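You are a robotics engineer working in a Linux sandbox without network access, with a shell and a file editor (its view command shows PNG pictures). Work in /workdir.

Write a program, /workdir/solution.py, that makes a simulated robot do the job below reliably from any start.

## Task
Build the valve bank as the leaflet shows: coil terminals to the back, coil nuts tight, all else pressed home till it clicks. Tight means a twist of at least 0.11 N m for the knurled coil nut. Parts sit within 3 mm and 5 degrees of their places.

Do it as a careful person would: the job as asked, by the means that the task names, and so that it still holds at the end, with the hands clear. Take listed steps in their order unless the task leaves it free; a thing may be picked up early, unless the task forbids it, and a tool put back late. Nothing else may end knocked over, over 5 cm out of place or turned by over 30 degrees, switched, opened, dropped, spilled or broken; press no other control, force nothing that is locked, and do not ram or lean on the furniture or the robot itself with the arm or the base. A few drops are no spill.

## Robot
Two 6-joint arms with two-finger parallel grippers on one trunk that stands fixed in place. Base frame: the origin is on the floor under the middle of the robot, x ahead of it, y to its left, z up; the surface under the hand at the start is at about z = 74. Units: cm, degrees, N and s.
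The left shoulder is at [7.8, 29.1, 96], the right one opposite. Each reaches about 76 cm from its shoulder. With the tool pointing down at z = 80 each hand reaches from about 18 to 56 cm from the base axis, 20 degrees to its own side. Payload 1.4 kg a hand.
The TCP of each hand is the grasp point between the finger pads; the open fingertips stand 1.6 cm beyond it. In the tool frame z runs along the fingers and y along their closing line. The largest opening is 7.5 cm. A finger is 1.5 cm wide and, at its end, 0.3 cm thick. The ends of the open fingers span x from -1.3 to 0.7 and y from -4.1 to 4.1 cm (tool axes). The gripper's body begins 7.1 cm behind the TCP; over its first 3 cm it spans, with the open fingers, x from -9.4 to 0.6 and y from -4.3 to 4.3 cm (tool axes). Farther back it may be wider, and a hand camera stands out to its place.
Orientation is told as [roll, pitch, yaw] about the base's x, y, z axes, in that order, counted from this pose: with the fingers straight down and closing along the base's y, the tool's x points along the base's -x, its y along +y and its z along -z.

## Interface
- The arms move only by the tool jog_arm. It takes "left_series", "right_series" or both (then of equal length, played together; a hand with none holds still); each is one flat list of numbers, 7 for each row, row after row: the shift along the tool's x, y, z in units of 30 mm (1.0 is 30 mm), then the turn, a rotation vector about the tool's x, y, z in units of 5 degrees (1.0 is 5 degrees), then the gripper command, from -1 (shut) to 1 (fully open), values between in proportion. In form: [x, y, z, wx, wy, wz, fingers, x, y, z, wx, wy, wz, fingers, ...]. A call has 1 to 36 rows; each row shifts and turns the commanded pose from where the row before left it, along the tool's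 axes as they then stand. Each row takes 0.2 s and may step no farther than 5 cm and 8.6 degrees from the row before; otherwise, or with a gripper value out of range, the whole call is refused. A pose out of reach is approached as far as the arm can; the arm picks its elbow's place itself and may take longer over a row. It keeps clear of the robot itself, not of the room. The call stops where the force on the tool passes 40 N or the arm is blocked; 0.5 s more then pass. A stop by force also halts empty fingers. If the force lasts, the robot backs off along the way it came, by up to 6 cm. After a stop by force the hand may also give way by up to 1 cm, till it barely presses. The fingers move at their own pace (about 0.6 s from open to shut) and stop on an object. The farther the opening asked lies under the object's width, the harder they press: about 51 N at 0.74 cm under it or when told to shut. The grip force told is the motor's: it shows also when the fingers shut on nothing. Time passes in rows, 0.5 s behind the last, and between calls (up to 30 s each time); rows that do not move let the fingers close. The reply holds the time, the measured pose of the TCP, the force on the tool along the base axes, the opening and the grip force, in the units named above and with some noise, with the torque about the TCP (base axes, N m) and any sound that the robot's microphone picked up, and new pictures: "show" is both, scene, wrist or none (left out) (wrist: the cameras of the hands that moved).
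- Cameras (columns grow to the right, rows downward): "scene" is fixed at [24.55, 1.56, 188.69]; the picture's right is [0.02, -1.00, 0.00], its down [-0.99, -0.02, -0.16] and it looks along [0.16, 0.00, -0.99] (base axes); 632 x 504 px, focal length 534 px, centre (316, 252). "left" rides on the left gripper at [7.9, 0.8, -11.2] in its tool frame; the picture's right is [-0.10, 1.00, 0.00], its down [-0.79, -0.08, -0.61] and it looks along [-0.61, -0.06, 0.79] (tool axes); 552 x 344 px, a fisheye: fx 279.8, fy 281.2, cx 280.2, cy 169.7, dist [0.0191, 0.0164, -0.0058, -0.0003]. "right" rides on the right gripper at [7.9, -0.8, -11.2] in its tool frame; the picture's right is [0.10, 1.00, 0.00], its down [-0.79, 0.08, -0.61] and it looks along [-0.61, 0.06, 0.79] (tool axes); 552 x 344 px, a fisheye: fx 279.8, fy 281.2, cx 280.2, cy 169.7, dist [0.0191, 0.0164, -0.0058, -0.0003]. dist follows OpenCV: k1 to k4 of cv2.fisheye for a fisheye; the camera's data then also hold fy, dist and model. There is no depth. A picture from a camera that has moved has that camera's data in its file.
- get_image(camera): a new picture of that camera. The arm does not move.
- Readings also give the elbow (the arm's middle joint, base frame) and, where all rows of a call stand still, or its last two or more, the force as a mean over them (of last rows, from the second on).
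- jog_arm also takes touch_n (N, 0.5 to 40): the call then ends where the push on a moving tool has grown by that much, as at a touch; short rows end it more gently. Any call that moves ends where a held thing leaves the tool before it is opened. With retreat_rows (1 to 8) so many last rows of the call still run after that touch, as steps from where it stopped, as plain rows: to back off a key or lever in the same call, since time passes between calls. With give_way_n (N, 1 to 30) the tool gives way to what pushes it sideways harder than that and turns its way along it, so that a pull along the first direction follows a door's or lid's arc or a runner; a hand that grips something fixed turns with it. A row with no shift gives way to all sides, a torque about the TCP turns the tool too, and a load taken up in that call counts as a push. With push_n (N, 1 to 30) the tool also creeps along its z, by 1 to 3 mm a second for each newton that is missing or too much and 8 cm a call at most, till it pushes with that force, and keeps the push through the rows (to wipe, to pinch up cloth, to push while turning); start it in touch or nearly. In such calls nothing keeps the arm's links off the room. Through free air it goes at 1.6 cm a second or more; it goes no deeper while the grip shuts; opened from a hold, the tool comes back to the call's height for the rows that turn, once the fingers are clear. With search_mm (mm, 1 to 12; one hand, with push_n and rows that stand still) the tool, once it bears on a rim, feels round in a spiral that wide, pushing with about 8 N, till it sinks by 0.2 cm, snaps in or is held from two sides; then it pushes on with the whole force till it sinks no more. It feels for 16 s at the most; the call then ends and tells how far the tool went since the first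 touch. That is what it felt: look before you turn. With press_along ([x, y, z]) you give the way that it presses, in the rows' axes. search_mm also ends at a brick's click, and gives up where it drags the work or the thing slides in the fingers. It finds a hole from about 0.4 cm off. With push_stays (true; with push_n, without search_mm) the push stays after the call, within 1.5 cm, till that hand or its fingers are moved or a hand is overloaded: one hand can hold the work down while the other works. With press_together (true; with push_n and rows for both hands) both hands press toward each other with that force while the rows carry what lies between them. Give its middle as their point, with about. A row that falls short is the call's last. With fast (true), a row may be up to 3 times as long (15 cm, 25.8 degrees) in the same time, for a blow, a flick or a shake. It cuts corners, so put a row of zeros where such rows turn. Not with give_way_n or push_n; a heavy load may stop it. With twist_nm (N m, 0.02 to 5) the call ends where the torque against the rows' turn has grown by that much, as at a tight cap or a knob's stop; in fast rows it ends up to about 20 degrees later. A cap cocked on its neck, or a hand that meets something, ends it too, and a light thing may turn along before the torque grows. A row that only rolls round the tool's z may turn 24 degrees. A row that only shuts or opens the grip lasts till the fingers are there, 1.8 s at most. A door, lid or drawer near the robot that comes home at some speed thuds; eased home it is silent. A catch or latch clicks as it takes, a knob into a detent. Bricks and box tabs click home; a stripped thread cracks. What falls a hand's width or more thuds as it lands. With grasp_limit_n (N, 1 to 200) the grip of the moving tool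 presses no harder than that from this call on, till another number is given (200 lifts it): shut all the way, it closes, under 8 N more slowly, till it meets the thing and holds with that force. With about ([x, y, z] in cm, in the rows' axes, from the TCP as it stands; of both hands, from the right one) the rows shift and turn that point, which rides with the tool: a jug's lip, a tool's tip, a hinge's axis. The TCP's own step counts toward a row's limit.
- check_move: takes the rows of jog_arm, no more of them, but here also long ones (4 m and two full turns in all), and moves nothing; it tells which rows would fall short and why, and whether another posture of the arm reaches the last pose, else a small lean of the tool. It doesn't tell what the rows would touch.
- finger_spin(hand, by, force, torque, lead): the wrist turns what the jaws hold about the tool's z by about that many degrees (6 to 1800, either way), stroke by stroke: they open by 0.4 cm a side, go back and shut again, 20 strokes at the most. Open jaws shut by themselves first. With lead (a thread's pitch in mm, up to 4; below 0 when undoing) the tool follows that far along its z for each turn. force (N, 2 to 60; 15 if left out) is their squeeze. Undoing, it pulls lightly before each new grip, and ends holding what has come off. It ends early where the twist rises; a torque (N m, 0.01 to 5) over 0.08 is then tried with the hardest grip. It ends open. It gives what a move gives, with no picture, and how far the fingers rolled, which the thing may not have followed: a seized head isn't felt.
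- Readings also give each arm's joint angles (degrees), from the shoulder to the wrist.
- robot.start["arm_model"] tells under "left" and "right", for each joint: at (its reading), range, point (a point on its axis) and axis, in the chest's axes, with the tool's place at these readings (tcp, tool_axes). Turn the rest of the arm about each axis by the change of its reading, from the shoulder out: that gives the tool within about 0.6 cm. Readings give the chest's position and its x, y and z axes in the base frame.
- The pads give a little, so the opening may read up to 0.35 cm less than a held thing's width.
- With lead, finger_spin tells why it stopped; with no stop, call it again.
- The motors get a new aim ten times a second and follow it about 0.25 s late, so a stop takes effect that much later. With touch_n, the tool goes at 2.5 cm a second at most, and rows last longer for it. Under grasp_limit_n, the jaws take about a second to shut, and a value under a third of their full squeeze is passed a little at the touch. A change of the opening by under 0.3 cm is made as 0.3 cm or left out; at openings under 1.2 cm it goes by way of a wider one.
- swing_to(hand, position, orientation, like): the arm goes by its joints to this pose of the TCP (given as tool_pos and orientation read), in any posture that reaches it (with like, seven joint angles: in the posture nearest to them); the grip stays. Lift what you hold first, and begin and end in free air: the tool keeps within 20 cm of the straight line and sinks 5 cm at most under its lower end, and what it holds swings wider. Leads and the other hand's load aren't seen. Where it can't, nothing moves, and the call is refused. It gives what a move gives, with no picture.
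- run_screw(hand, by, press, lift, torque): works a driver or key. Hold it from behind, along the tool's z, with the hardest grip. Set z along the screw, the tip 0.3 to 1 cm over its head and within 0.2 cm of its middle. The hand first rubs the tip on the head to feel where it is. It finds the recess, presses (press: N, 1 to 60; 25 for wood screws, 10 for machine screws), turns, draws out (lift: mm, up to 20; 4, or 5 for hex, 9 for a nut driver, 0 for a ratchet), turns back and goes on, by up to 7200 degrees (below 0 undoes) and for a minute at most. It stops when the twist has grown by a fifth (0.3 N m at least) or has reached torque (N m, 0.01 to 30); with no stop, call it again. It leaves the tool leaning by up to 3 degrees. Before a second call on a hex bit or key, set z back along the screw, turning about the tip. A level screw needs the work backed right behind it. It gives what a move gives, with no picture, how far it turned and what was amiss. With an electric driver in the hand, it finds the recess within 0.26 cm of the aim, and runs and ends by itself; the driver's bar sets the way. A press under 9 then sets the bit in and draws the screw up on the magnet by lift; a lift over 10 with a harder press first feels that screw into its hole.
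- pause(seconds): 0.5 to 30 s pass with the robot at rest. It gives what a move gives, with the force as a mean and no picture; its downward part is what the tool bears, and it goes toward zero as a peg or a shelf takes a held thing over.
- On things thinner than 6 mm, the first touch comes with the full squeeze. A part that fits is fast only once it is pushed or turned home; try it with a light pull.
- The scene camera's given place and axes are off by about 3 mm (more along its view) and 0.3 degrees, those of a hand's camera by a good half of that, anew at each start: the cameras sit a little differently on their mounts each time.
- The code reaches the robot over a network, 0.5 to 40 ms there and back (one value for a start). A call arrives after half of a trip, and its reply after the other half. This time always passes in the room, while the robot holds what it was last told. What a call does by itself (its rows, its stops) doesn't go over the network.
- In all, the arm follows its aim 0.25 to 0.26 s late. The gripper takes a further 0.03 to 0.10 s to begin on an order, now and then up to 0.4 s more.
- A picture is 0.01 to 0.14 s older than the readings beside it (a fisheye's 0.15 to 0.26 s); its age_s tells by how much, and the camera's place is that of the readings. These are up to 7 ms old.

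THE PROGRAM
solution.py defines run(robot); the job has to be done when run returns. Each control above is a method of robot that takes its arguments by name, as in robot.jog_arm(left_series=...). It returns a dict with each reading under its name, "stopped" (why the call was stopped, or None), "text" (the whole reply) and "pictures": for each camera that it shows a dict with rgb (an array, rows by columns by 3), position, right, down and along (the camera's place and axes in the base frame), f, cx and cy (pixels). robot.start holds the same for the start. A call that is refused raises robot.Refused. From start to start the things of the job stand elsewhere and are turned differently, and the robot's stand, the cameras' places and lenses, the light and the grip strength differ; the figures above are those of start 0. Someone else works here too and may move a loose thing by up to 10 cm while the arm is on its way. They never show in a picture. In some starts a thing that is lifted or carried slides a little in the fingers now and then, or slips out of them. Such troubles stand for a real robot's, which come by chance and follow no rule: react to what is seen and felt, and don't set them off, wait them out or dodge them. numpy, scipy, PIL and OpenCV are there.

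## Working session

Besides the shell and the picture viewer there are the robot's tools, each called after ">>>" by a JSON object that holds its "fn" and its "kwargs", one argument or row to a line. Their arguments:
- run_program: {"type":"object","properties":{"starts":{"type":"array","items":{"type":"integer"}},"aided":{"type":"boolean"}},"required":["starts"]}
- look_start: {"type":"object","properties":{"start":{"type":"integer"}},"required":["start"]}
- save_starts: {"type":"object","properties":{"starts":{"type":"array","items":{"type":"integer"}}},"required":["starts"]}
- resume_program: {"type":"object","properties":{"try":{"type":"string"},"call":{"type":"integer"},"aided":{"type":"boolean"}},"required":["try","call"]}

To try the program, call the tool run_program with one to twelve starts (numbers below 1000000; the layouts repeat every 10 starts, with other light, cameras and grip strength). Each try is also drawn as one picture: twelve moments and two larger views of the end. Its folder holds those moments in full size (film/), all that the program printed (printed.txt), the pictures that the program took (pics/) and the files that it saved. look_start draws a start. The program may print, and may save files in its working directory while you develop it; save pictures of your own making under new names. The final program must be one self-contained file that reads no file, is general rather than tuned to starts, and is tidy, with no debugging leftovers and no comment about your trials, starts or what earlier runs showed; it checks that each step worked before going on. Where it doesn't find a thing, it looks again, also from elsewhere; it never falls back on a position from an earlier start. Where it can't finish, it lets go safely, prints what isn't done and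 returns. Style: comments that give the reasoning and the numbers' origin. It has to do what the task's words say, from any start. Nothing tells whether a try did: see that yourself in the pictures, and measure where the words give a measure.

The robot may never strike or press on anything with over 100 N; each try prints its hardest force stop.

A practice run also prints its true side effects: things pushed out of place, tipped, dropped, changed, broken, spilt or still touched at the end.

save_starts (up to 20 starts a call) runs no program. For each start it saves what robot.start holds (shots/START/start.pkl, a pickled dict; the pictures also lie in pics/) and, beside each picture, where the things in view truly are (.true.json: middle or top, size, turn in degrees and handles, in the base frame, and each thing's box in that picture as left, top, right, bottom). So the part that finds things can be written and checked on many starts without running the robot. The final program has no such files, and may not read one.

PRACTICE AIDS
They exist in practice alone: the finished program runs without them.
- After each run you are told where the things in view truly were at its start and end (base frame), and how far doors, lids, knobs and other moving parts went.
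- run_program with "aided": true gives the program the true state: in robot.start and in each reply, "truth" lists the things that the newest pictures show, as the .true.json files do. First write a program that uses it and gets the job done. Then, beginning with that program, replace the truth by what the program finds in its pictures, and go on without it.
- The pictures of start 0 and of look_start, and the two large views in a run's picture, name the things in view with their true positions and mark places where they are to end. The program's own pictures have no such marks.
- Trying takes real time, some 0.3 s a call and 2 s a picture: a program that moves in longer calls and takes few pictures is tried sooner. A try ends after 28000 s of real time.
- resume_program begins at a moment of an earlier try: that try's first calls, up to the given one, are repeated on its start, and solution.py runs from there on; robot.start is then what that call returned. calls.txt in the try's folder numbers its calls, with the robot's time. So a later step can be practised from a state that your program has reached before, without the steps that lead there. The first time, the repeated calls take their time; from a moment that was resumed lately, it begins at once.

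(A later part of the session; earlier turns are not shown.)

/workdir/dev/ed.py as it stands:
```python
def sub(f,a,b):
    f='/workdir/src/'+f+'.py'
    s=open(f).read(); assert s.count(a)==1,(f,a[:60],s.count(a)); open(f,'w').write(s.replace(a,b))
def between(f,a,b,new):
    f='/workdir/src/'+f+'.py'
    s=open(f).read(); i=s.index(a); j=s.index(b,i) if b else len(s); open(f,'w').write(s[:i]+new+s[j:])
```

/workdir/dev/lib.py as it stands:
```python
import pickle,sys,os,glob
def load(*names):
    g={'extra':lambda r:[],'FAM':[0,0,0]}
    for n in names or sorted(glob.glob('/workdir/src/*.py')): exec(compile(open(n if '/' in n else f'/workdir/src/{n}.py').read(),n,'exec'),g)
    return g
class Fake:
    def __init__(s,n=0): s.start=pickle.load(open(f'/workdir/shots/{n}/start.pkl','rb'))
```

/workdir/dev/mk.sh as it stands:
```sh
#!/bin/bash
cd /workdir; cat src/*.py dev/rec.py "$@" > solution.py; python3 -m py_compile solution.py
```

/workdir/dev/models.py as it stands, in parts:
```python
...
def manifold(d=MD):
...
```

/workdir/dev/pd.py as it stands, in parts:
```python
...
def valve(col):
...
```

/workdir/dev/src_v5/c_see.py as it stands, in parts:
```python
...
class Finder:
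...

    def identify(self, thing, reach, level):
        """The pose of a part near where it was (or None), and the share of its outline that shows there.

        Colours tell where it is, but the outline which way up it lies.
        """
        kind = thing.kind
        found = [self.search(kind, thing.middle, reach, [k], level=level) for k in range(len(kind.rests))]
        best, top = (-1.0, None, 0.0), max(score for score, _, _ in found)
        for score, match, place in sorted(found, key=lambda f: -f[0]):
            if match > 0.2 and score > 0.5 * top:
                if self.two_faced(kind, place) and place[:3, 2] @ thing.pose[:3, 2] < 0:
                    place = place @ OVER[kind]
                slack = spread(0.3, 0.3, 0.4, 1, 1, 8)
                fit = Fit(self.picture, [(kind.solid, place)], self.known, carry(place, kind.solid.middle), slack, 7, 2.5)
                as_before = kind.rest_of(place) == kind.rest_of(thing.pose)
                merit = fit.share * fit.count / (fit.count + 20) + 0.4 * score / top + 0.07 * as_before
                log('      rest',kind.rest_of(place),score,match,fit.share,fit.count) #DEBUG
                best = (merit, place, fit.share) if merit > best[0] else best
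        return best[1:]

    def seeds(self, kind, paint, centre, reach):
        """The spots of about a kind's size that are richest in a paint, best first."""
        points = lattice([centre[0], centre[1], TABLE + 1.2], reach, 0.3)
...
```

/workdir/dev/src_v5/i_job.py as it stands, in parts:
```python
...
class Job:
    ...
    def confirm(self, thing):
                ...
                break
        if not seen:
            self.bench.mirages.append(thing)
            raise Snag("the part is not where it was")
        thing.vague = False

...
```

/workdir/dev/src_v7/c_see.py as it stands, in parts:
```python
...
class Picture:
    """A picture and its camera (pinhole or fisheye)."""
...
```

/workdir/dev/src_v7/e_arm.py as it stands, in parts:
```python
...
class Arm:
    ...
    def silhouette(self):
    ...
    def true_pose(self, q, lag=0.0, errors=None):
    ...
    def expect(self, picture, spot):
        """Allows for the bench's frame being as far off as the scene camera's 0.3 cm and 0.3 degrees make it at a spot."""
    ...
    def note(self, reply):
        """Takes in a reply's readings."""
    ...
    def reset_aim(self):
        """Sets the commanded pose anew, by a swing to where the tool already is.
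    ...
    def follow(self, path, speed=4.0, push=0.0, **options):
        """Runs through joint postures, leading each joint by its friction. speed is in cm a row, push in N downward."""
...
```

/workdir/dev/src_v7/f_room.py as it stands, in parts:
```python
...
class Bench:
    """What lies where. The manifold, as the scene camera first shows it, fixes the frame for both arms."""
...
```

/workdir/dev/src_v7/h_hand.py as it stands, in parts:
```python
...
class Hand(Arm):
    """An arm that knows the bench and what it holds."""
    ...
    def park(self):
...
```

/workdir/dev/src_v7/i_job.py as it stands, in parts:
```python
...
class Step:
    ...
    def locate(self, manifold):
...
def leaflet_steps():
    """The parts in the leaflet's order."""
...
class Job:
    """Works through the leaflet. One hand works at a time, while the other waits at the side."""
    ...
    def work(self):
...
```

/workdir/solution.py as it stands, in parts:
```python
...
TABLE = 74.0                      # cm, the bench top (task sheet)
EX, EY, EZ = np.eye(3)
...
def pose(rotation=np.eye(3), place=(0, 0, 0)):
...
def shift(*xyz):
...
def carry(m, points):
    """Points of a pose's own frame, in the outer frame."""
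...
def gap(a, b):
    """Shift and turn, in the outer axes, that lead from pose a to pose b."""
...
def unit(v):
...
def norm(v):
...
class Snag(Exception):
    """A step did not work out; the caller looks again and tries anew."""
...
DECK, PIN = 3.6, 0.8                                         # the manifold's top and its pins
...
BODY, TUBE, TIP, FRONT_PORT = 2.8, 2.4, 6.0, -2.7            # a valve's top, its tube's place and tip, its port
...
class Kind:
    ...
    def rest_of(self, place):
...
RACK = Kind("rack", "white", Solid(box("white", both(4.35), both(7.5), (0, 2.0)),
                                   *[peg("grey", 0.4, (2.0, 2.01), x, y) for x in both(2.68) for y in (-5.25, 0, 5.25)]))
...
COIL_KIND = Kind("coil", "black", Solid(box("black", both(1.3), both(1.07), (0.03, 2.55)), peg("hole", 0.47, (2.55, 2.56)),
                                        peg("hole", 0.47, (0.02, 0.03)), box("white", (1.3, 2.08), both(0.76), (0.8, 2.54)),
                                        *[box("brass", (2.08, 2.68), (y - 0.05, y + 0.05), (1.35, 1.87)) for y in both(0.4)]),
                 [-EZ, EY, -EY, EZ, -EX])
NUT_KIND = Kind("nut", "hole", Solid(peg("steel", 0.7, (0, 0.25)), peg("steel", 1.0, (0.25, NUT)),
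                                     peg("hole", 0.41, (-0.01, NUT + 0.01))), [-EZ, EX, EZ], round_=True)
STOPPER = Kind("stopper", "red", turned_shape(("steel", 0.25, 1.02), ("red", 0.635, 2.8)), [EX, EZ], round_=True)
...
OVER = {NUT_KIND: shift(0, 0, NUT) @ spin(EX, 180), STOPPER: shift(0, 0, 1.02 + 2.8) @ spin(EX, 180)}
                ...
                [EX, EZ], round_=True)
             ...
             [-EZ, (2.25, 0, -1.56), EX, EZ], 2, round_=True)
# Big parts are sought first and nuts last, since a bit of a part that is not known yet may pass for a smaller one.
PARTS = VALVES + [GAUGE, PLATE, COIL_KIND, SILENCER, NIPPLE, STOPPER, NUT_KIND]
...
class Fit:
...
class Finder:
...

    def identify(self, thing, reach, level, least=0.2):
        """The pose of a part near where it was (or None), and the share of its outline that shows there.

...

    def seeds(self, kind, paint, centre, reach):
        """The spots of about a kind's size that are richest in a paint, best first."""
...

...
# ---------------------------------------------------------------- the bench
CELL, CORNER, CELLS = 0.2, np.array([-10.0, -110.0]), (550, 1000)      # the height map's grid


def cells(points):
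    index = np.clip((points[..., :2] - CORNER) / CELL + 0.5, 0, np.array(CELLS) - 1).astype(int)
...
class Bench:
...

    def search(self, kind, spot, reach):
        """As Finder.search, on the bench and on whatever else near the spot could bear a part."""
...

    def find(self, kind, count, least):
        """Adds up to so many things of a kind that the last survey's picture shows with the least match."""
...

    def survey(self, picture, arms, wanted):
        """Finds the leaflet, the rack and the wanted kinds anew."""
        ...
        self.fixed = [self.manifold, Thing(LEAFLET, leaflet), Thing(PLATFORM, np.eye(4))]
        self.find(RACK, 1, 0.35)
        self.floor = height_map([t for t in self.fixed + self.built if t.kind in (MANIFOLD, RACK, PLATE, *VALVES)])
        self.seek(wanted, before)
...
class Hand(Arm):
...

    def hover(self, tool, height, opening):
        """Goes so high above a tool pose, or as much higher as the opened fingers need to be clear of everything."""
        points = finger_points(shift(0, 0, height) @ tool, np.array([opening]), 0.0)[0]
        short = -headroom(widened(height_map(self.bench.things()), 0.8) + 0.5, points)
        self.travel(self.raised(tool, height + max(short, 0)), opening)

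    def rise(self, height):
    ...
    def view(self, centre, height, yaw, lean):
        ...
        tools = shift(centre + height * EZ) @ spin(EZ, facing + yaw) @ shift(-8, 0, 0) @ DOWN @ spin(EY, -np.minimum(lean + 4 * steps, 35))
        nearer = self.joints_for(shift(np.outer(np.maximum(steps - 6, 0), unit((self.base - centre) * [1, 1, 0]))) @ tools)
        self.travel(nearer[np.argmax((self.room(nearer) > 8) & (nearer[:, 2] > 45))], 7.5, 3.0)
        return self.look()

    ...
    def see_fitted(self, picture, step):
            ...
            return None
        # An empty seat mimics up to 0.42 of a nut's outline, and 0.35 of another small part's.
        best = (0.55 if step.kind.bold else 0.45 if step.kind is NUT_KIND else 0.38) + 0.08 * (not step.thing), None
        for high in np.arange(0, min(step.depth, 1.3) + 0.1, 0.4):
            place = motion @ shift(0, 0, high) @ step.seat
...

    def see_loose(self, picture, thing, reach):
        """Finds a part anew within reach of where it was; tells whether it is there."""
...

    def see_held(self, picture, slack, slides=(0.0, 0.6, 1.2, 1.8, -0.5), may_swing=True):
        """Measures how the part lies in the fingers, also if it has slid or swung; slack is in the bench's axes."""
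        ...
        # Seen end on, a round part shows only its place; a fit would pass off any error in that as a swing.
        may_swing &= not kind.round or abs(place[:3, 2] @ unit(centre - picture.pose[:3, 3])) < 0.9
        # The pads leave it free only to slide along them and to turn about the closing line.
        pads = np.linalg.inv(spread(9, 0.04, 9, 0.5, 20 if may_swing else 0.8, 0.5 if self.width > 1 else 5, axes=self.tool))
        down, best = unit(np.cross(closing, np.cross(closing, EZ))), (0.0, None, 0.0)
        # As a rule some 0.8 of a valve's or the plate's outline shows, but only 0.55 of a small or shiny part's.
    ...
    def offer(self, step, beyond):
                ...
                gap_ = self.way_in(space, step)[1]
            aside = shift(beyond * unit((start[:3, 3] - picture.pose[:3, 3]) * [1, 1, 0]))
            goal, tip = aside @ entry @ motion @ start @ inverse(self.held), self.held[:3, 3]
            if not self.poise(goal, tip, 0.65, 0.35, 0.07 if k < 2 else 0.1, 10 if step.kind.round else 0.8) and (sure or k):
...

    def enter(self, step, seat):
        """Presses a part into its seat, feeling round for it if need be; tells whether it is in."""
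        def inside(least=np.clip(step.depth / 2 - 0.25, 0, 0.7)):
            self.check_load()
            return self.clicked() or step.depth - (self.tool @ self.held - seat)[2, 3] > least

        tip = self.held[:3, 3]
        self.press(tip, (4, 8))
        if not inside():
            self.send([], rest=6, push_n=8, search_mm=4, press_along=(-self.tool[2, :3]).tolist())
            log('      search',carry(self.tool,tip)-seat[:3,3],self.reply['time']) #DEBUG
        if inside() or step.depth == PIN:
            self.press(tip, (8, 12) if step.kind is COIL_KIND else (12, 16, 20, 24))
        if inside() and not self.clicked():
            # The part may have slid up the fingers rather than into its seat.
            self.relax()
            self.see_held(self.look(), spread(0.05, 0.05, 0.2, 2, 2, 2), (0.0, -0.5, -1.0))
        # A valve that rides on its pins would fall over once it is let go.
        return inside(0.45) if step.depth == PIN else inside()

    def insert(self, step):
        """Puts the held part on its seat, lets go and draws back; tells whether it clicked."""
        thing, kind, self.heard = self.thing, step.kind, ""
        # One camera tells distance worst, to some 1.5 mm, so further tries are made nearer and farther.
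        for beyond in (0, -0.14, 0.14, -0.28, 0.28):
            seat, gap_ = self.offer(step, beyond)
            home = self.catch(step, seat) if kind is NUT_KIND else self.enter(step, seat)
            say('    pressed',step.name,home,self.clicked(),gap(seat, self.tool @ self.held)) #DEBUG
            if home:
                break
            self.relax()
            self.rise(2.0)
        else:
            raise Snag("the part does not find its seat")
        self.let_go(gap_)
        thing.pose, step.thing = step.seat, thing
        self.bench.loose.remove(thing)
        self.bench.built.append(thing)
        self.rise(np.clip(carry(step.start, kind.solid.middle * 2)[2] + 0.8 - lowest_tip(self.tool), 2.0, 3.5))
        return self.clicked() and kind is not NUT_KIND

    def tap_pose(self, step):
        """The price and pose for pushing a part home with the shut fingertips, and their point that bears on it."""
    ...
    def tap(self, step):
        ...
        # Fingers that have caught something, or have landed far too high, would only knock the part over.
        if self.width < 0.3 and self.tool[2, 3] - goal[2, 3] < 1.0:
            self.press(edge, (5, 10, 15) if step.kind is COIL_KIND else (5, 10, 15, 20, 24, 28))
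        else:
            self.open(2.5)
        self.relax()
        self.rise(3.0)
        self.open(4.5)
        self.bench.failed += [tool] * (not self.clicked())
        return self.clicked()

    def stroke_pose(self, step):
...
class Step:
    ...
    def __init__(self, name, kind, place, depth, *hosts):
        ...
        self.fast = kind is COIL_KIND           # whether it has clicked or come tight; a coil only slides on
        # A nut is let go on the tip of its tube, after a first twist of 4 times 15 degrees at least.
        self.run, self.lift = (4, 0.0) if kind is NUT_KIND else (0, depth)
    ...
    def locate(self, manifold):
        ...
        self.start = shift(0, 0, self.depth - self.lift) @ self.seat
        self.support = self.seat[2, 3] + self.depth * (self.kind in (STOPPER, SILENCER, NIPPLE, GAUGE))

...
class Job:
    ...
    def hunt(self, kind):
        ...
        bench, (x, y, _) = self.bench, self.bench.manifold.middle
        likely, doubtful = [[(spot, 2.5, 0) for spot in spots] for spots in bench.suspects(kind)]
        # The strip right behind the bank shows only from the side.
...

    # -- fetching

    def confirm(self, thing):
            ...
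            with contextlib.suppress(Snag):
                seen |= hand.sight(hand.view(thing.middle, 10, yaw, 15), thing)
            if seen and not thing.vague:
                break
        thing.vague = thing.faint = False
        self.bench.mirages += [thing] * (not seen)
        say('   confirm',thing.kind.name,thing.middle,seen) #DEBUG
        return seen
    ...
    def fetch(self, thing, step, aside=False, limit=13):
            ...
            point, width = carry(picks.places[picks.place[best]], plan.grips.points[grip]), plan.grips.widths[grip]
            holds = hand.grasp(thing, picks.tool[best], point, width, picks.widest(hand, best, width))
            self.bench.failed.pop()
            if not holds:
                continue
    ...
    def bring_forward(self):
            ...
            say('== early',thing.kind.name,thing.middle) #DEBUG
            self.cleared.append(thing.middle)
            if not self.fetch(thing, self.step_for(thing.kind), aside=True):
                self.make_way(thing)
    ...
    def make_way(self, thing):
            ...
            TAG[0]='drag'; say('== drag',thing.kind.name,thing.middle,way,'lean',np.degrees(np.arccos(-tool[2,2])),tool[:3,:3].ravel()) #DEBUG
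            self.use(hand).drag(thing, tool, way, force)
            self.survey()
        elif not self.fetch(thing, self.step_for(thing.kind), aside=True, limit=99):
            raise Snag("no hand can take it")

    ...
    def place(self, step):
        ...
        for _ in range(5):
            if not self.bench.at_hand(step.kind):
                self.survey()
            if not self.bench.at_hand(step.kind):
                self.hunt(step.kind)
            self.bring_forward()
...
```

```bash
cd /workdir; cp -r src dev/src_v7b; cat > /tmp/p.py <<'E'
from ed import *
# ---- identify gives sureness
between('c_see','    def identify(','    def seeds(','''    def identify(self, thing, reach, level):
        """The pose of a part near where it was (or None), and how sure that is.

        Colours tell where it is, but the outline which way up it lies. Sureness is the colours' match times
        the share of the outline that shows: up to 0.4 for a glint or a shadow, and mostly over 1 for a part.
        """
        kind = thing.kind
        found = [self.search(kind, thing.middle, reach, [k], level=level) for k in range(len(kind.rests))]
        best, top = (-1.0, None, 0.0), max(score for score, _, _ in found)
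        for score, match, place in sorted(found, key=lambda f: -f[0]):
            if match > 0.2 and score > 0.5 * top:
                if self.two_faced(kind, place) and place[:3, 2] @ thing.pose[:3, 2] < 0:
                    place = place @ OVER[kind]
                slack = spread(0.3, 0.3, 0.4, 1, 1, 8)
                fit = Fit(self.picture, [(kind.solid, place)], self.known, carry(place, kind.solid.middle), slack, 7, 2.5)
                as_before = kind.rest_of(place) == kind.rest_of(thing.pose)
                merit = fit.share * fit.count / (fit.count + 20) + 0.4 * score / top + 0.07 * as_before
                log('      rest',kind.rest_of(place),score,match,fit.share,fit.count) #DEBUG
                best = (merit, place, match * fit.share) if merit > best[0] else best
        return best[1:]

''')
# ---- search on all levels along the line of sight
between('f_room','    def search(self, kind, spot, reach):','    def find(','''    def search(self, finder, kind, seed, reach):
        """As Finder.search, on the bench and on whatever else along the line of sight to a seed could bear a part."""
        found, ray = [], finder.eye - seed
        for level in LEVELS[:1 if kind is RACK else None]:
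            spot = seed + ray * (level - TABLE) / ray[2]
            if level == TABLE or (np.abs(self.floor[cells(lattice(spot, 1.5, 0.75))] - level) < 0.15).any():
                score, match, place = finder.search(kind, spot, reach, level=level)
                borne = kind is RACK or abs(self.floor[cells(carry(place, kind.solid.middle))] - level) < 0.2
                found.append((score * (1 if borne else 0.6), match, place))
        return max(found, key=lambda f: f[0])

''')
sub('f_room','''CELL, CORNER, CELLS = 0.2, np.array([-10.0, -110.0]), (550, 1000)      # the height map's grid
''','''CELL, CORNER, CELLS = 0.2, np.array([-10.0, -110.0]), (550, 1000)      # the height map's grid
# What a part may lie on: the bench, the manifold's foot, the rack, the deck, the plate and a valve.
LEVELS = TABLE + np.array([0, 0.6, 2.0, DECK, DECK + 1.8, DECK + BODY])
''')
between('f_room','    def find(','    def survey(','''    def candidates(self, kind, count):
        """What the last survey's picture shows that is most like so many things of a kind: match and thing, best first."""
        finder, found = self.finder, []
        finder.known = shapes(self.things()) + self.arms
        for spot in finder.seeds(kind, kind.paint, self.centre, 60)[:5 * count + 2] if count > 0 else []:
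            # A seed's height is known to 0.7 cm, which counts the more, the lower the camera looks.
            ray = spot - finder.eye
            found.append(self.search(finder, kind, spot, 1 + kind.solid.radius / 3 - 0.7 * norm(ray[:2]) / ray[2]))
        # True parts mostly match by over 2; seen from less than 35 degrees above the bench, anything may.
        return [(match, Thing(kind, place, faint=match < 2 or unit(finder.eye - place[:3, 3])[2] < 0.57))
                for _, match, place in sorted(found, key=lambda f: -f[0])]

    def settled(self, thing):
        """The thing, moved to where its outline shows in the last survey's picture."""
        slack = spread(0.3, 0.3, 0.01, 0.01, 0.01, 4)
        thing.pose = Fit(self.finder.picture, shapes([thing]), self.finder.known, thing.middle, slack, 4, 1.5).motion @ thing.pose
        return thing

    def seek(self, wanted, before=()):
        """Finds what is missing of the wanted kinds: clear matches first, then parts that were seen before, then faint ones."""
        for least, kind in itertools.product((1.25, 0.35), filter(wanted.count, PARTS)):
            # The bank's shaded channels and glints mimic parts with a match of up to 1.5.
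            found = [thing for match, thing in self.candidates(kind, wanted.count(kind) - len(self.at_hand(kind)))
                     if match > (least if self.floor[cells(thing.middle)] == TABLE else 1.7)]
            for thing in [t for t in found if not t.faint] + [t for t in before if t.kind is kind] + found:
                if len(self.at_hand(kind)) < wanted.count(kind) and self.is_new(thing):
                    log('   found',kind.name,thing.middle,'kept' if thing in before else 'faint' if thing.faint else 'clear',kind.rest_of(thing.pose)) #DEBUG
                    self.loose.append(thing if thing in before else self.settled(thing))

''')
sub('f_room','''        self.find(RACK, 1, 0.35)
''','''        self.fixed += [self.settled(rack) for match, rack in self.candidates(RACK, 1)[:1] if match > 0.35]
''')
# ---- hands
sub('h_hand','''    def hover(self, tool, height, opening):
        """Goes so high above a tool pose, or as much higher as the opened fingers need to be clear of everything."""
        points = finger_points(shift(0, 0, height) @ tool, np.array([opening]), 0.0)[0]
        short = -headroom(widened(height_map(self.bench.things()), 0.8) + 0.5, points)
        self.travel(self.raised(tool, height + max(short, 0)), opening)
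''','''    def hover(self, tool, height, opening, margin=1.6):
        """Goes so high above a tool pose, or as much higher as the opened fingers need to be clear of everything."""
        points = finger_points(shift(0, 0, height) @ tool, np.array([opening]), 0.0)[0]
        short = -headroom(widened(height_map(self.bench.things()), margin / 2) + margin / 3, points)
        self.travel(self.raised(tool, height + max(short, 0)), opening, margin)
''')
sub('h_hand','''        nearer = self.joints_for(shift(np.outer(np.maximum(steps - 6, 0), unit((self.base - centre) * [1, 1, 0]))) @ tools)
        self.travel(nearer[np.argmax((self.room(nearer) > 8) & (nearer[:, 2] > 45))], 7.5, 3.0)
''','''        tools = shift(np.outer(np.maximum(steps - 6, 0), unit((self.base - centre) * [1, 1, 0]))) @ tools
        postures = self.joints_for(tools)
        self.hover(tools[np.argmax((self.room(postures) > 8) & (postures[:, 2] > 45))], 0.0, 7.5, 3.0)
''')
between('h_hand','    def see_loose(','    def see_held(','''    def see_loose(self, picture, thing, reach, strict=False):
        """Finds a part anew within reach of where it was; tells whether it is there."""
        kind, others = thing.kind, self.others(thing)
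        # Seen from low down, colours may mislead; then the outline is sought where the part was.
        level, starts = underside(kind, thing.pose), [(thing.pose, np.zeros(3), 0.45 if reach else 0.33)]
        finder = Finder(picture, others, self.bench.covers)
        place, sureness = finder.identify(thing, reach, level) if reach else (None, 0)
        if strict and sureness < 0.45:
            return False
        if place is not None:
            if kind is STOPPER:
                thing.vague = finder.two_faced(kind, place) and (thing.vague or place[:3, 2] @ thing.pose[:3, 2] < 0.7)
            guess, least = (carry(place, kind.solid.middle) - thing.middle) * [1, 1, 0], 0.38 if sureness < 1 else 0.3
            log('      find',kind.name,guess,np.argmax(-kind.downs@place[2,:3])) #DEBUG
            # A part that lies about where it was thought serves as a landmark for the arm.
            starts.insert(0, (shift(-guess) @ place, guess, least) if norm(guess) < 1.2 else (place, guess * 1e-6, least))
        for place, guess, least in starts:
            fit = self.observe(picture, [(kind.solid, place)], others, carry(place, kind.solid.middle), LOOSE, guess, least=least)
            if fit is not None:
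                thing.pose = resting(kind, fit.motion @ place, level)
                return True
        return False

    def sight(self, picture, thing, strict=False):
        """As see_loose within 2 cm, with the manifold as a landmark if it is near."""
        if norm(thing.middle - self.bench.manifold.middle) < 25:
            self.see_bank(picture)
        return self.see_loose(picture, thing, 2.0, strict)

    def end_on(self):
        """Whether the camera looks along the axis of a round part in the fingers, to within 25 degrees."""
        return self.thing.kind.round and abs(self.held[:3, 2] @ unit(self.pinch - self.mount[:3, 3])) > 0.9

''')
sub('h_hand','''        may_swing &= not kind.round or abs(place[:3, 2] @ unit(centre - picture.pose[:3, 3])) < 0.9
        # The pads leave it free only to slide along them and to turn about the closing line.
        pads = np.linalg.inv(spread(9, 0.04, 9, 0.5, 20 if may_swing else 0.8, 0.5 if self.width > 1 else 5, axes=self.tool))
''','''        may_swing &= not self.end_on()
        # The pads leave it free only to slide along them and to turn about the closing line.
        pads = np.linalg.inv(spread(9, 0.04, 9, 0.5, 20 if may_swing else 0.8, 0.5 if self.width > 1 else 5, axes=self.tool))
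        if kind is STOPPER and self.end_on():
            # A slide of 6 mm changes its cap by half a pixel only, which the shading mimics.
            slides, pads = slides[:1], pads + np.linalg.inv(spread(9, 9, 0.05, 99, 99, 99, axes=place))
''')
sub('h_hand','''        # An empty seat mimics up to 0.42 of a nut's outline, and 0.35 of another small part's.
        best = (0.55 if step.kind.bold else 0.45 if step.kind is NUT_KIND else 0.38) + 0.08 * (not step.thing), None
''','''        # An empty seat mimics up to 0.42 of a nut's or a stopper's outline, and 0.35 of another small part's.
        least = 0.55 if step.kind.bold else 0.46 if step.kind in (NUT_KIND, STOPPER) else 0.38
        best = least + 0.08 * (not step.thing) + 0.05 * step.empty, None
''')
sub('h_hand','''            aside = shift(beyond * unit((start[:3, 3] - picture.pose[:3, 3]) * [1, 1, 0]))
''','''            aside = shift(beyond * unit(np.cross(EZ, self.tool[:3, 1])))
''')
between('h_hand','    def enter(','    def tap_pose(','''    def enter(self, step, seat):
        """Presses a part into its seat, feeling round for it if need be; tells whether it is in."""
        def inside(least=np.clip(step.depth / 2 - 0.25, 0, 0.7)):
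            self.check_load()
            return self.clicked() or step.depth - (self.tool @ self.held - seat)[2, 3] > least

        tip = self.held[:3, 3]
        self.press(tip, (4, 8))
        if not inside():
            self.send([], rest=6, push_n=8, search_mm=4, press_along=(-self.tool[2, :3]).tolist())
            log('      search',carry(self.tool,tip)-seat[:3,3],self.reply['time']) #DEBUG
        if inside() or step.depth == PIN:
            self.press(tip, (8, 12) if step.kind is COIL_KIND else (12, 16, 20, 24))
        if inside() and not self.clicked():
            # The part may have slid up the fingers, or off the rim, rather than into its seat.
            self.relax()
            picture = self.look()
            motion = self.see_seat(picture, step)
            self.see_held(picture, spread(0.05, 0.05, 0.2, 2, 2, 2), (0.0, -0.5, -1.0))
            miss = gap(seat if motion is None else motion @ step.seat, self.tool @ self.held)[:2]
            log('      miss',miss,self.end_on()) #DEBUG
            if norm(miss) > (0.3 if self.end_on() else 0.8):
                return False
        # A valve that rides on its pins would fall over once it is let go.
        return inside(0.45) if step.depth == PIN else inside()

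    def insert(self, step):
        """Puts the held part on its seat, lets go and draws back; tells whether it clicked."""
        thing, kind, self.heard = self.thing, step.kind, ""
        # One camera tells distance worst, so further tries are made nearer and farther. It is good to some 1.5 mm,
        # but to 3 mm only for a plug, which is held on its side; a plug's port also takes it from farther off.
        for beyond in np.array([0, -1, 1, -2, 2]) * (-0.22 if kind in PLUGS else 0.14):
            seat, gap_ = self.offer(step, beyond)
            home = self.catch(step, seat) if kind is NUT_KIND else self.enter(step, seat)
            say('    pressed',step.name,home,self.clicked(),gap(seat, self.tool @ self.held)) #DEBUG
            if home:
                break
            self.relax()
            if kind is STOPPER and self.end_on():
                # The rim that it stands on tells how far it sticks out, which the camera cannot.
                self.held = self.held @ shift(0, 0, np.clip(step.depth - (self.tool @ self.held - seat)[2, 3], -0.8, 0.8))
            self.rise(2.0)
        else:
            raise Snag("the part does not find its seat")
        self.let_go(gap_)
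        thing.pose, step.thing = step.seat, thing
        self.bench.loose.remove(thing)
        self.bench.built.append(thing)
        self.rise(np.clip(carry(step.start, kind.solid.middle * 2)[2] + 0.8 - lowest_tip(self.tool), 2.0, 3.5))
        return self.clicked() and kind is not NUT_KIND

''')
sub('h_hand','''        if self.width < 0.3 and self.tool[2, 3] - goal[2, 3] < 1.0:
            self.press(edge, (5, 10, 15) if step.kind is COIL_KIND else (5, 10, 15, 20, 24, 28))
        else:
''','''        if self.width < 0.3 and self.tool[2, 3] - goal[2, 3] < 1.0:
            self.press(edge, (5,))
            log('      tapped',self.tool[2,3]-goal[2,3]+min(step.depth,1.0)) #DEBUG
            # Tips that get 0.8 cm below the seated part's top have met nothing.
            if self.tool[2, 3] - goal[2, 3] + min(step.depth, 1.0) < -0.8:
                step.empty += 1
            else:
                self.press(edge, (10, 15) if step.kind is COIL_KIND else (10, 15, 20, 24, 28))
        else:
''')
sub('b_shape','''# Big parts are sought first''','''PLUGS = [STOPPER, SILENCER, NIPPLE, GAUGE]
# Big parts are sought first''')
# ---- job
sub('i_job','''(self.kind in (STOPPER, SILENCER, NIPPLE, GAUGE))''','''(self.kind in PLUGS)''')
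sub('i_job','''        # A nut is let go on the tip''','''        self.empty = 0                          # how often the fingers met nothing where the camera saw the part
        # A nut is let go on the tip''')
between('i_job','        likely, doubtful = ','    # -- fetching','''        likely, doubtful = [[(spot, 7, 0) for spot in spots] for spots in bench.suspects(kind)]
        # The strip right behind the bank shows only from the side.
        behind = [(np.array([x + 8, y + 9 * side, TABLE]), 10, -75 * side) for side in (1, -1)]
        grid = [(np.array([ahead, across, TABLE]), 12, 0) for ahead in (48, 62, 35) for across in (8, -8, 28, -28, 46, -46)]
        for spot, reach, yaw in likely + behind + grid + doubtful:
            hand = self.use(min(self.hands, key=lambda h: norm(h.base - spot)))
            TAG[0]='hunt '+kind.name #DEBUG
            with contextlib.suppress(Snag):
                finder = Finder(hand.view(spot, 11 if reach < 10 else 15, yaw, 10), hand.others(), bench.covers)
                paints = {kind.paint, "steel" if kind is NUT_KIND else kind.paint}
                seeds = [spot] * (reach < 10) + [seed for paint in sorted(paints) for seed in finder.seeds(kind, paint, spot, reach)[:2]]
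                for _, _, place in sorted((bench.search(finder, kind, seed, 2.5) for seed in seeds), key=lambda f: -f[0])[:2]:
                    place, sureness = finder.identify(Thing(kind, place), 1.0, underside(kind, place))
                    thing = Thing(kind, place)
                    log('   seen',kind.name,place is not None and thing.middle,sureness) #DEBUG
                    if sureness > 0.35 and bench.is_new(thing, 2) and self.confirm(thing):
                        say('== hunted',kind.name,thing.middle,kind.rest_of(thing.pose),sureness) #DEBUG
                        return bench.loose.append(thing)
        bench.mirages = [thing for thing in bench.mirages if thing.kind is not kind]
        raise Snag("it is nowhere to be seen")

    def make_sure(self, kind, count):
        """Has a close look at the parts of a kind that showed faintly, and hunts for more till there are so many."""
        for thing in self.bench.at_hand(kind):
            if thing.faint:
                self.confirm(thing)
        while len(self.bench.at_hand(kind)) < count:
            self.hunt(kind)

    def take_stock(self, kind):
        """Makes sure of all parts of a kind before any is moved, since one that is overlooked would get in the way."""
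        bench, wanted = self.bench, [kind for step in self.steps if step.kind is kind]
        # The bigger parts are settled by now, so the picture is read for this kind once more.
        bench.loose = [thing for thing in bench.loose if thing.kind is not kind]
        bench.seek(wanted)
        self.make_sure(kind, len(wanted))

''')
sub('i_job','''                seen |= hand.sight(hand.view(thing.middle, 10, yaw, 15), thing)
''','''                seen |= hand.sight(hand.view(thing.middle, 10, yaw, 15), thing, strict=True)
''')
sub('i_job','''        self.bench.mirages += [thing] * (not seen)
''','''        if not seen:
            self.bench.mirages.append(thing)
            self.bench.loose = [other for other in self.bench.loose if other is not thing]
''')
sub('i_job','''            holds = hand.grasp(thing, picks.tool[best], point, width, picks.widest(hand, best, width))
            self.bench.failed.pop()
''','''            # If the grip fails, the part will need a close look again.
            thing.faint = True
            holds = hand.grasp(thing, picks.tool[best], point, width, picks.widest(hand, best, width))
            thing.faint = False
            self.bench.failed.pop()
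''')
sub('i_job','''            self.cleared.append(thing.middle)
            if not self.fetch(''','''            if thing.faint:
                self.confirm(thing)
                continue
            self.cleared.append(thing.middle)
            if not self.fetch(''')
sub('i_job','''            self.use(hand).drag(thing, tool, way, force)
            self.survey()
''','''            self.use(hand).drag(thing, tool, way, force)
            thing.pose, thing.faint = resting(thing.kind, shift(way - 2 * unit(way)) @ thing.pose, TABLE), True
            self.survey()
''')
sub('i_job','''            if not self.bench.at_hand(step.kind):
                self.hunt(step.kind)
            self.bring_forward()
''','''            self.make_sure(step.kind, 1)
            self.bring_forward()
''')
E
PYTHONPATH=dev python3 /tmp/p.py && dev/mk.sh && python3 dev/undef.py solution.py; grep -h "press 5 " runs/034_*/log.txt | head -3; cat dev/s11.py | head -50
```

```text
undefined set()
unknown self attrs {'STEP'}
unused set()
      press 5 [51.06  7.39 83.75] [1.2, 1.1, 7.4] 1.94  
      press 5 [50.82  7.44 83.75] [1.1, -0.6, 8.7] 1.94  
      press 5 [51.1   2.57 83.58] [1.8, 0.9, 8.4] 1.96  
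# surveys of start shots / runs with arms masked
from sv import *
def check(name,n,P,arms):
    OUT.clear(); t0=time.time()
    try: B=Bench(P,arms)
    except Snag as e: print(name,'FAIL',e); return
    steps=leaflet_steps(); B.survey(P,arms,[s.kind for s in steps])
    ref=pickle.load(open(f'/workdir/dev/lay{n%10}.pkl','rb')); off=B.manifold.pose[:3,3]-ref[0][1][:3,3]
    K={k.name:k for k in GRIPS}; miss=[]; refs=[Thing(K[a],m) for a,m in ref if a in K]
    for t in refs:
        e=min([norm((u.middle-off-t.middle)[:2]) for u in B.at_hand(t.kind)],default=99)
        if e>1.6: miss.append(f"{t.kind.name} {t.middle[:2].round()}")
    F=[o for o in OUT if 'found' in o[0] and o[1]!='rack']; good=[];bad=[]
    for o in F:
        e=min(norm((o[2]-off-t.middle)[:2]) for t in refs if t.kind.name==o[1])
        (good if e<1.6 else bad).append((float(o[3]),o[1],o[2][:2].round()))
    good.sort(key=lambda g:g[0])
    lf=[m for a,m in ref if a=='leaflet']; le=(B.fixed[1].pose[:2,3]-off[:2]-lf[0][:2,3]) if lf else None
    rk=[m for a,m in ref if a=='rack']; re_=[t.pose[:2,3]-off[:2]-rk[0][:2,3] for t in B.fixed if t.kind is RACK]
    print(name,'off',off[:2],'leaf',le,'rack',re_,'miss',miss,'phantom',[(b[0],b[1],b[2]) for b in bad],'weak',[(g[0],g[1][:4]) for g in good[:4]],round(time.time()-t0),flush=True)
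    return B
if __name__=='__main__':
  for a in sys.argv[1:]:
    if a.isdigit():
        n=int(a); F=Fake(n); arms=[s for side in ('left','right') for s in Arm(F,side).silhouette()]
        check(a,n,Picture(F.start['pictures']['scene']),arms)
    else:
      for d in sorted(glob.glob('/workdir/runs/'+a+'*/rec.pkl')):
        R=pickle.load(open(d,'rb')); n=int(d.split('/')[-2].split('start')[1]); F=Fake(0); arms=[]
        for side in ('left','right'):
            A=Arm(F,side); A.q=PARK*[A.outward,1,1,1,1,1]; arms+=A.silhouette()
        check(d.split('/')[-2],n,pic(R[0]),arms)
```

```bash
cd /workdir; cat > /tmp/p.py <<'E'
from ed import *
sub('i_job','''            self.survey()
        elif not self.fetch(''','''            count = len(self.bench.at_hand(thing.kind))
            self.survey()
            self.make_sure(thing.kind, count)
        elif not self.fetch(''')
E
PYTHONPATH=dev python3 /tmp/p.py && dev/mk.sh; cat dev/sv.py | head -30; sed -i "s/append((float(o\[3\]),o\[1\]/append((o[3],o[1]/; s/,'weak',\[(g\[0\],g\[1\]\[:4\]) for g in good\[:4\]\]/,'faint',sum(g[0]=='faint' for g in good)/" dev/s11.py; cd dev; (timeout 570 python3 s11.py 034_ 2>&1 | sed 's/array(//g; s/  */ /g' | cut -c1-420)
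```

```text
# offline surveys: sv.py RUN_startN:idx ...
from lib import *
import re,time
G=load(); OUT=[]; G['log']=lambda *a:OUT.append(a); globals().update(G)
np.set_printoptions(precision=1,suppress=True,linewidth=200)
def pic(r): return Picture({**r['pic'],'rgb':cv2.imdecode(np.frombuffer(r['pic']['rgb'],np.uint8),1)},r.get('pose'))
C={}
def state(run,idx):
    d=glob.glob('/workdir/runs/'+run+'*')[0]
    if d not in C: R=pickle.load(open(d+'/rec.pkl','rb')); C[d]=R,Bench(pic(R[0]))
    R,B=C[d]; steps=leaflet_steps(); B.built=[]; B.loose=[]; B.mirages=[]
    for s in steps: s.locate(B.manifold.pose)
    for l in open(d+'/log.txt'):
        if l.startswith(f'    look {idx} '): break
        m=re.match(r'    pressed (.*) True (True|False)',l)
        if m:
            s=next(s for s in steps if s.name==m[1])
            if not s.thing: s.thing=Thing(s.kind,s.seat); B.built.append(s.thing)
    return R,B,steps
def truth(r):
    T=r['truth']; T=T['things'] if isinstance(T,dict) else T
    return T or []
if __name__=='__main__':
  for a in sys.argv[1:]:
    run,idx=a.split(':'); R,B,steps=state(run,int(idx)); OUT.clear(); t0=time.time()
    B.survey(pic(R[int(idx)]),[s.kind for s in steps if not s.thing])
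    print(a,round(time.time()-t0,1),' | '.join(f"{o[1][:6]} {o[2]} {o[3]} r{o[4]}" for o in OUT if 'found' in o[0] and (os.environ.get('A') or o[1]=='nut')))
034_start10 off [0.4 0. ] leaf [-0. 0.5] rack [[ 0.3, -0.3])] miss [] phantom [] faint 2 12
034_start12 off [ 0.3 -0.1] leaf [-0. 0.5] rack [[ 0.1, -0.2])] miss [] phantom [] faint 1 12
034_start13 off [ 0.3 -0.3] leaf [-0.1 -0.9] rack [[-0. , -0.3])] miss [] phantom [] faint 2 15
034_start16 off [0.3 1.1] leaf [0.5 0.5] rack [[ 0.1, -0.2])] miss [] phantom [] faint 0 15
034_start17 off [ 0.3 -1.5] leaf [0.5 0. ] rack [[ 0.1, -0.2])] miss [] phantom [] faint 3 11
034_start28 off [0. 0.1] leaf [0.5 0.9] rack [[-0.1, -0.3])] miss ['green valve [46. 34.]', 'orange valve [29. 29.]', 'nut [ 40. -28.]', 'nut [ 39. -18.]'] phantom [('faint', 'nut', [58., 7.])), ('faint', 'nut', [66., 21.])), ('faint', 'green valve', [47., 38.]))] faint 15 33
034_start34 off [-0.2 1.4] leaf [-0. 0.5] rack [[-0.4, -0.1])] miss ['yellow valve [32. 11.]', 'silencer [62. -4.]', 'silencer [ 32. -31.]', 'nut [ 39. -17.]'] phantom [('clear', 'nut', [62., -2.]))] faint 2 14
034_start49 off [-1.1 0.8] leaf [-0.5 0.5] rack [[-0.1, 0.3])] miss [] phantom [] faint 4 17
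```

```bash
cd /workdir; grep -n "found\|hunted\|confirm" runs/034_start34/log.txt | sed 's/  */ /g' | cut -c1-90 | head -60 | paste -sd'|' | fold -w 230; grep -n "27[0-9][0-9]\.\|28[0-4][0-9]\." runs/034_start12/calls.txt | sed -n '60,130p' | cut -d: -f2 | paste -sd'|' | fold -w 230
```

```text
2: found rack [ 53.35 -38.41 75. ] 2.87 0|3: found blue valve [44.71 25.79 77. ] 1.39 0|4: found green valve [33.42 34.68 75.1 ] 2.03 1|5: found orange valve [66.01 40.45 75.1 ] 2.12 1|6: found gauge [ 45.19 -55.19 76.09] 2.74 0|7
: found plate [61.54 13.79 74.89] 2.49 0|8: found coil [66.08 25.19 75.27] 2.89 0|9: found coil [53.74 26.01 75.27] 2.99 0|10: found coil [50.74 19.15 75.27] 2.66 0|11: found coil [44.59 44.31 75.27] 2.42 0|12: found nipple [ 28.3
2 -51.01 74.87] 3.09 0|13: found stopper [ 67.31 -33.66 74.63] 2.44 0|14: found stopper [ 60.45 -51.96 74.63] 2.22 0|15: found nut [ 69.45 -44.71 74.61] 4.15 0|16: found nut [ 62.25 -33.01 74.61] 3.79 0|17: found nut [ 40.05 -33.6
1 74.61] 4.01 0|18: found nut [62.3 -2.38 74.61] 2.2 0|37: found blue valve [44.71 25.79 77. ] 1.39 0|38: look 7 confirm blue valve 91.3|44: confirm blue valve [44.8 25.73 77. ] True|45: found green valve [33.42 34.68 75.1 ] 2.03 
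1|63:== hunted yellow valve [32.41 12.54 75.1 ] 1 0.89|64: found orange valve [66.01 40.45 75.1 ] 2.12 1|65: found gauge [ 45.19 -55.19 76.09] 2.74 0|66: found plate [61.54 13.79 74.89] 2.49 0|67: found coil [66.08 25.19 75.27] 2.
89 0|68: found coil [53.74 26.01 75.27] 2.99 0|69: found coil [50.74 19.15 75.27] 2.66 0|70: found coil [44.59 44.31 75.27] 2.42 0|73: look 24 confirm silencer 388.6|78: confirm silencer [61.24 -2.67 74.88] True|79:== hunted silen
cer [61.24 -2.67 74.88] 0 0.45|108: look 43 confirm silencer 708.6|112: confirm silencer [ 31.35 -30.23 74.88] True|113:== hunted silencer [ 31.35 -30.23 74.88] 0 0.42|114: found nipple [ 28.32 -51.01 74.87] 3.09 0|115: found stop
per [ 67.31 -33.66 74.63] 2.44 0|116: found stopper [ 60.45 -51.96 74.63] 2.22 0|117: found nut [ 69.45 -44.71 74.61] 4.15 0|118: found nut [ 62.25 -33.01 74.61] 3.79 0|119: found nut [ 40.05 -33.61 74.61] 4.01 0|120: found nut [6
4.51 41.26 75. ] 0.4 1|121: look 44 confirm nut 730.0|127: confirm nut [63.35 42.18 75. ] True|218: found rack [ 53.35 -38.41 75. ] 2.93 0|219: found blue valve [44.71 25.79 77. ] 1.43 0|220: found green valve [33.42 34.68 75.1 ] 
2.12 1|221: found yellow valve [32.41 12.54 75.1 ] kept 1|222: found orange valve [33.06 -2.13 75.1 ] kept 1|223: found gauge [ 45.19 -55.19 76.09] 2.79 0|224: found plate [61.54 13.79 74.89] 2.52 0|225: found coil [66.08 25.19 75
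.27] 2.91 0|226: found coil [53.78 26.05 75.27] 2.98 0|227: found coil [50.74 19.15 75.27] 2.78 0|228: found coil [44.59 44.31 75.27] 2.52 0|229: found silencer [61.19 -2.52 74.88] kept 0|230: found silencer [ 31.35 -30.23 74.88] 
kept 0|231: found nipple [ 28.32 -51.01 74.87] 3.12 0|232: found stopper [ 67.31 -33.66 74.63] 2.51 0|233: found stopper [ 60.45 -51.96 74.63] 2.33 0
1732 2789.6 s jog_arm|1733 2792.5 s jog_arm|1734 2793.2 s swing_to|1735 2793.9 s jog_arm|1736 2795.0 s jog_arm|1737 2800.1 s jog_arm|1738 2800.9 s swing_to|1739 2801.6 s jog_arm|1740 2803.0 s jog_arm|1741 2805.7 s jog_arm|1742 280
6.4 s swing_to|1743 2807.2 s jog_arm|1744 2808.7 s jog_arm|1745 2809.6 s jog_arm|1746 2811.5 s jog_arm|1747 2812.2 s jog_arm|1748 2813.1 s jog_arm|1749 2814.8 s jog_arm|1750 2815.7 s jog_arm|1751 2816.7 s jog_arm|1752 2817.6 s jog
_arm|1753 2818.5 s jog_arm|1754 2821.8 s jog_arm|1755 2822.7 s jog_arm|1756 2826.0 s jog_arm|1757 2826.9 s jog_arm|1758 2830.3 s jog_arm|1759 2831.2 s jog_arm|1760 2831.9 s jog_arm|1761 2833.2 s jog_arm|1762 2834.7 s jog_arm|1763 
2835.5 s swing_to|1764 2836.2 s jog_arm|1765 2837.7 s jog_arm|1766 2841.0 s jog_arm|1767 2841.7 s swing_to|1768 2842.5 s jog_arm|1769 2843.6 s jog_arm|1770 2846.5 s jog_arm|1771 2847.2 s swing_to|1772 2847.9 s jog_arm|1773 2849.0 
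s jog_arm
```

```bash
cd /workdir; grep -l "start.pkl\|arm_model" dev/*.py; ls shots | tr '\n' ' '; ls runs | grep -i -v "_start[0-9]*$" | head; ls runs/032_start12; cat runs/032_start12/printed.txt | head -20; cat dev/lib.py
```

```text
dev/kin.py
dev/lib.py
dev/v1.py
0 1 10 11 12 13 14 15 16 17 18 19 2 20 21 22 23 24 25 26 27 28 29 3 30 31 32 33 34 35 36 37 38 39 4 40 41 42 43 44 45 46 47 48 49 5 6 7 8 9 calls.txt
film
film.png
pics
printed.txt
solution.py
x_right.png
x_scene.png
time: 1494.8
left_tool_pos: [4.07, 51.88, 100.06]
left_orientation: [-0.2, -4.9, 94.8]
left_ft_force: [-0.1, 1.3, 1.0]
left_mean force: [0.16, 1.68, 0.58]
left_ft_torque: [0.02, 0.04, 0.06]
left_grip_width: 3.82
left_finger_force: 0.2
left_joint angles: [-95.2, -6.2, 0.0, 105.2, 76.2, 89.8, -0.4]
left_elbow: [6.09, 29.1, 122.21]
right_tool_pos: [48.92, -3.82, 82.55]
right_orientation: [-10.5, -27.8, -36.8]
right_ft_force: [-0.9, -4.3, -2.3]
right_mean force: [-4.42, -5.34, -1.44]
right_ft_torque: [-0.05, 0.23, 0.03]
right_grip_width: 1.95
right_finger_force: 56.2
right_joint angles: [36.5, 72.4, 0.0, 25.7, 84.7, 119.4, 76.6]
right_elbow: [27.79, -13.89, 103.99]
right joints allow a turn about the tool's z of: [30.0, 0.0]
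import pickle,sys,os,glob
def load(*names):
    g={'extra':lambda r:[],'FAM':[0,0,0]}
    for n in names or sorted(glob.glob('/workdir/src/*.py')): exec(compile(open(n if '/' in n else f'/workdir/src/{n}.py').read(),n,'exec'),g)
    return g
class Fake:
    def __init__(s,n=0): s.start=pickle.load(open(f'/workdir/shots/{n}/start.pkl','rb'))
```

```bash
cd /workdir; cat runs/032_start12/solution.py | tail -30 | cut -c1-200; grep -n "dict_keys\|keys" runs/032_start12/printed.txt | head; python3 - <<'E'
import pickle
s=pickle.load(open('/workdir/shots/12/start.pkl','rb')); print(s.keys()); print(s['pictures']['left'].keys())
E
```

```text
import cv2
def run(robot):
    print(robot.start['text'])
    for cam in ('right','scene'):
        r=robot.get_image(camera=cam)
        cv2.imwrite(f'x_{cam}.png',r['pictures'][cam]['rgb'][...,::-1])
        T=r.get('truth'); T=T['things'] if isinstance(T,dict) else T
        for x in T or []:
            if abs(x['centre'][0]-50)<5 and abs(x['centre'][1]+2)<4: print(cam,x['name'],x['centre'],x['yaw'],x['tilt'])
    print(robot.pause(seconds=0.5)['text'])
dict_keys(['stopped', 'text', 'time', 'left_tool_pos', 'left_orientation', 'left_ft_force', 'left_ft_torque', 'left_grip_width', 'left_finger_force', 'left_joint angles', 'left_elbow', 'right_tool_pos', 'right_orientation', 'right_ft_force', 'right_ft_torque', 'right_grip_width', 'right_finger_force', 'right_joint angles', 'right_elbow', 'chest position', 'chest axes', 'pictures', 'arm_model'])
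dict_keys(['position', 'right', 'down', 'along', 'f', 'cx', 'cy', 'fy', 'dist', 'model', 'age_s', 'rgb'])
```

```bash
cd /workdir; cat > dev/e41.py <<'E'

# resumed tries: START and the name of the first step that is left
class Wrap:
    def __init__(s,r): s.r=r; s.start=pickle.load(open(f'/workdir/shots/{START}/start.pkl','rb'))
    def __getattr__(s,n): return getattr(s.r,n)
def init(self,robot):
    self.robot, self.steps, self.bench = robot, leaflet_steps(), None
    self.hands = [Hand(robot, side) for side in ("left", "right")]
    self.cleared, self.unsure = [], False
    now=robot.pause(seconds=0.5)
    for h in self.hands:
        h.note(now); h.grip=h.width/3.75-1; h.aim_pose=h.read; h.aim=h.q.copy(); h.reset_aim()
        h.follow(h.line(h.raised(h.true_pose(h.q),6)),1.5)
def build(self):
    built=self.steps[:[s.name for s in self.steps].index(FIRST)]
    for h in self.hands: h.park()
    data = self.robot.get_image(camera="scene")
    picture, arms = Picture(data["pictures"]["scene"]), [limb for hand in self.hands for limb in hand.silhouette()]
    self.bench=Bench(Picture(self.robot.start['pictures']['scene']),[])
    for h in self.hands: h.bench=self.bench; h.expect(picture,self.bench.manifold.middle)
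    for s in self.steps: s.locate(self.bench.manifold.pose)
    for s in built:
        s.thing=Thing(s.kind,s.seat); self.bench.built.append(s.thing); s.done=s.fast=True
    self.survey()
    for hand in self.hands[::-1]: self.use(hand)
    self.work()
Job.__init__=init; Job.build=build
_run=run
def run(robot): _run(Wrap(robot))
E
(echo "START=12; FIRST='stopper in the orange valve'"; cat dev/e41.py) > /tmp/e.py; dev/mk.sh /tmp/e.py
```

```text
(no output)
```

>>> {"fn": "resume_program", "kwargs": {
  "try": "034_start12",
  "call": 1772,
  "aided": true
}}

```text
start 12: the program ran to its end; ended at 4248 s after 683 calls; force stops 0; side effects: none; picture: runs/035_start12/film.png
truly, at the start (base frame, cm): plug-on coil middle [61.8, 33.8, 75.3], turned -115.0 degrees; plug-on coil middle [49.8, 21.0, 75.3], turned -103.0 degrees; plug-on coil middle [55.8, 22.7, 75.3], turned -123.0 degrees; plug-on coil middle [62.6, 12.0, 75.3], turned -96.0 degrees; blue bank valve middle [42.7, 27.9, 77.0], turned -103.0 degrees; green bank valve middle [43.3, 36.5, 75.1], turned -28.0 degrees; yellow bank valve middle [32.4, 14.9, 75.1], turned -135.0 degrees; orange bank valve middle [68.2, 25.3, 75.1], turned -15.0 degrees; knurled coil nut middle [30.7, -38.7, 74.6], turned -94.0 degrees; knurled coil nut middle [57.0, -12.5, 74.6], turned 35.0 degrees; knurled coil nut middle [48.6, -52.8, 74.6], turned -153.0 degrees; knurled coil nut middle [36.7, -27.1, 74.6], turned -111.0 degrees; blanking plate middle [52.5, 46.4, 74.9], turned 150.0 degrees; port stopper middle [62.4, -41.4, 74.6], turned 57.0 degrees; port stopper middle [58.9, -26.3, 74.6], turned -145.0 degrees; push-in gauge middle [56.5, -27.5, 75.5], turned 102.0 degrees
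truly, at the end (base frame, cm): plug-on coil middle [51.6, -11.8, 81.7], turned -91.0 degrees; plug-on coil middle [51.6, -2.2, 81.7], turned -90.0 degrees; plug-on coil middle [51.5, -7.0, 81.7], turned -90.0 degrees; plug-on coil middle [51.6, 2.7, 81.7], turned -90.0 degrees; blue bank valve middle [48.5, 2.6, 80.6], turned -90.0 degrees; green bank valve middle [48.5, -2.2, 80.6], turned -90.0 degrees; yellow bank valve middle [48.5, -7.0, 80.6], turned -90.0 degrees; orange bank valve middle [48.5, -11.8, 80.6], turned -90.0 degrees; knurled coil nut middle [50.9, -7.0, 83.6], turned -47.0 degrees; knurled coil nut middle [50.9, 2.7, 83.6], turned 137.0 degrees; knurled coil nut middle [50.9, -11.8, 83.6], turned -120.0 degrees; knurled coil nut middle [50.9, -2.2, 83.6], turned -68.0 degrees; blanking plate middle [48.5, -16.6, 78.5], turned -90.0 degrees; port stopper middle [45.8, -11.8, 80.8], turned -10.0 degrees; port stopper middle [45.8, -7.0, 80.8], turned 134.0 degrees; push-in gauge middle [50.5, 8.0, 78.3], turned 9.0 degrees
The valve bank is built.
```

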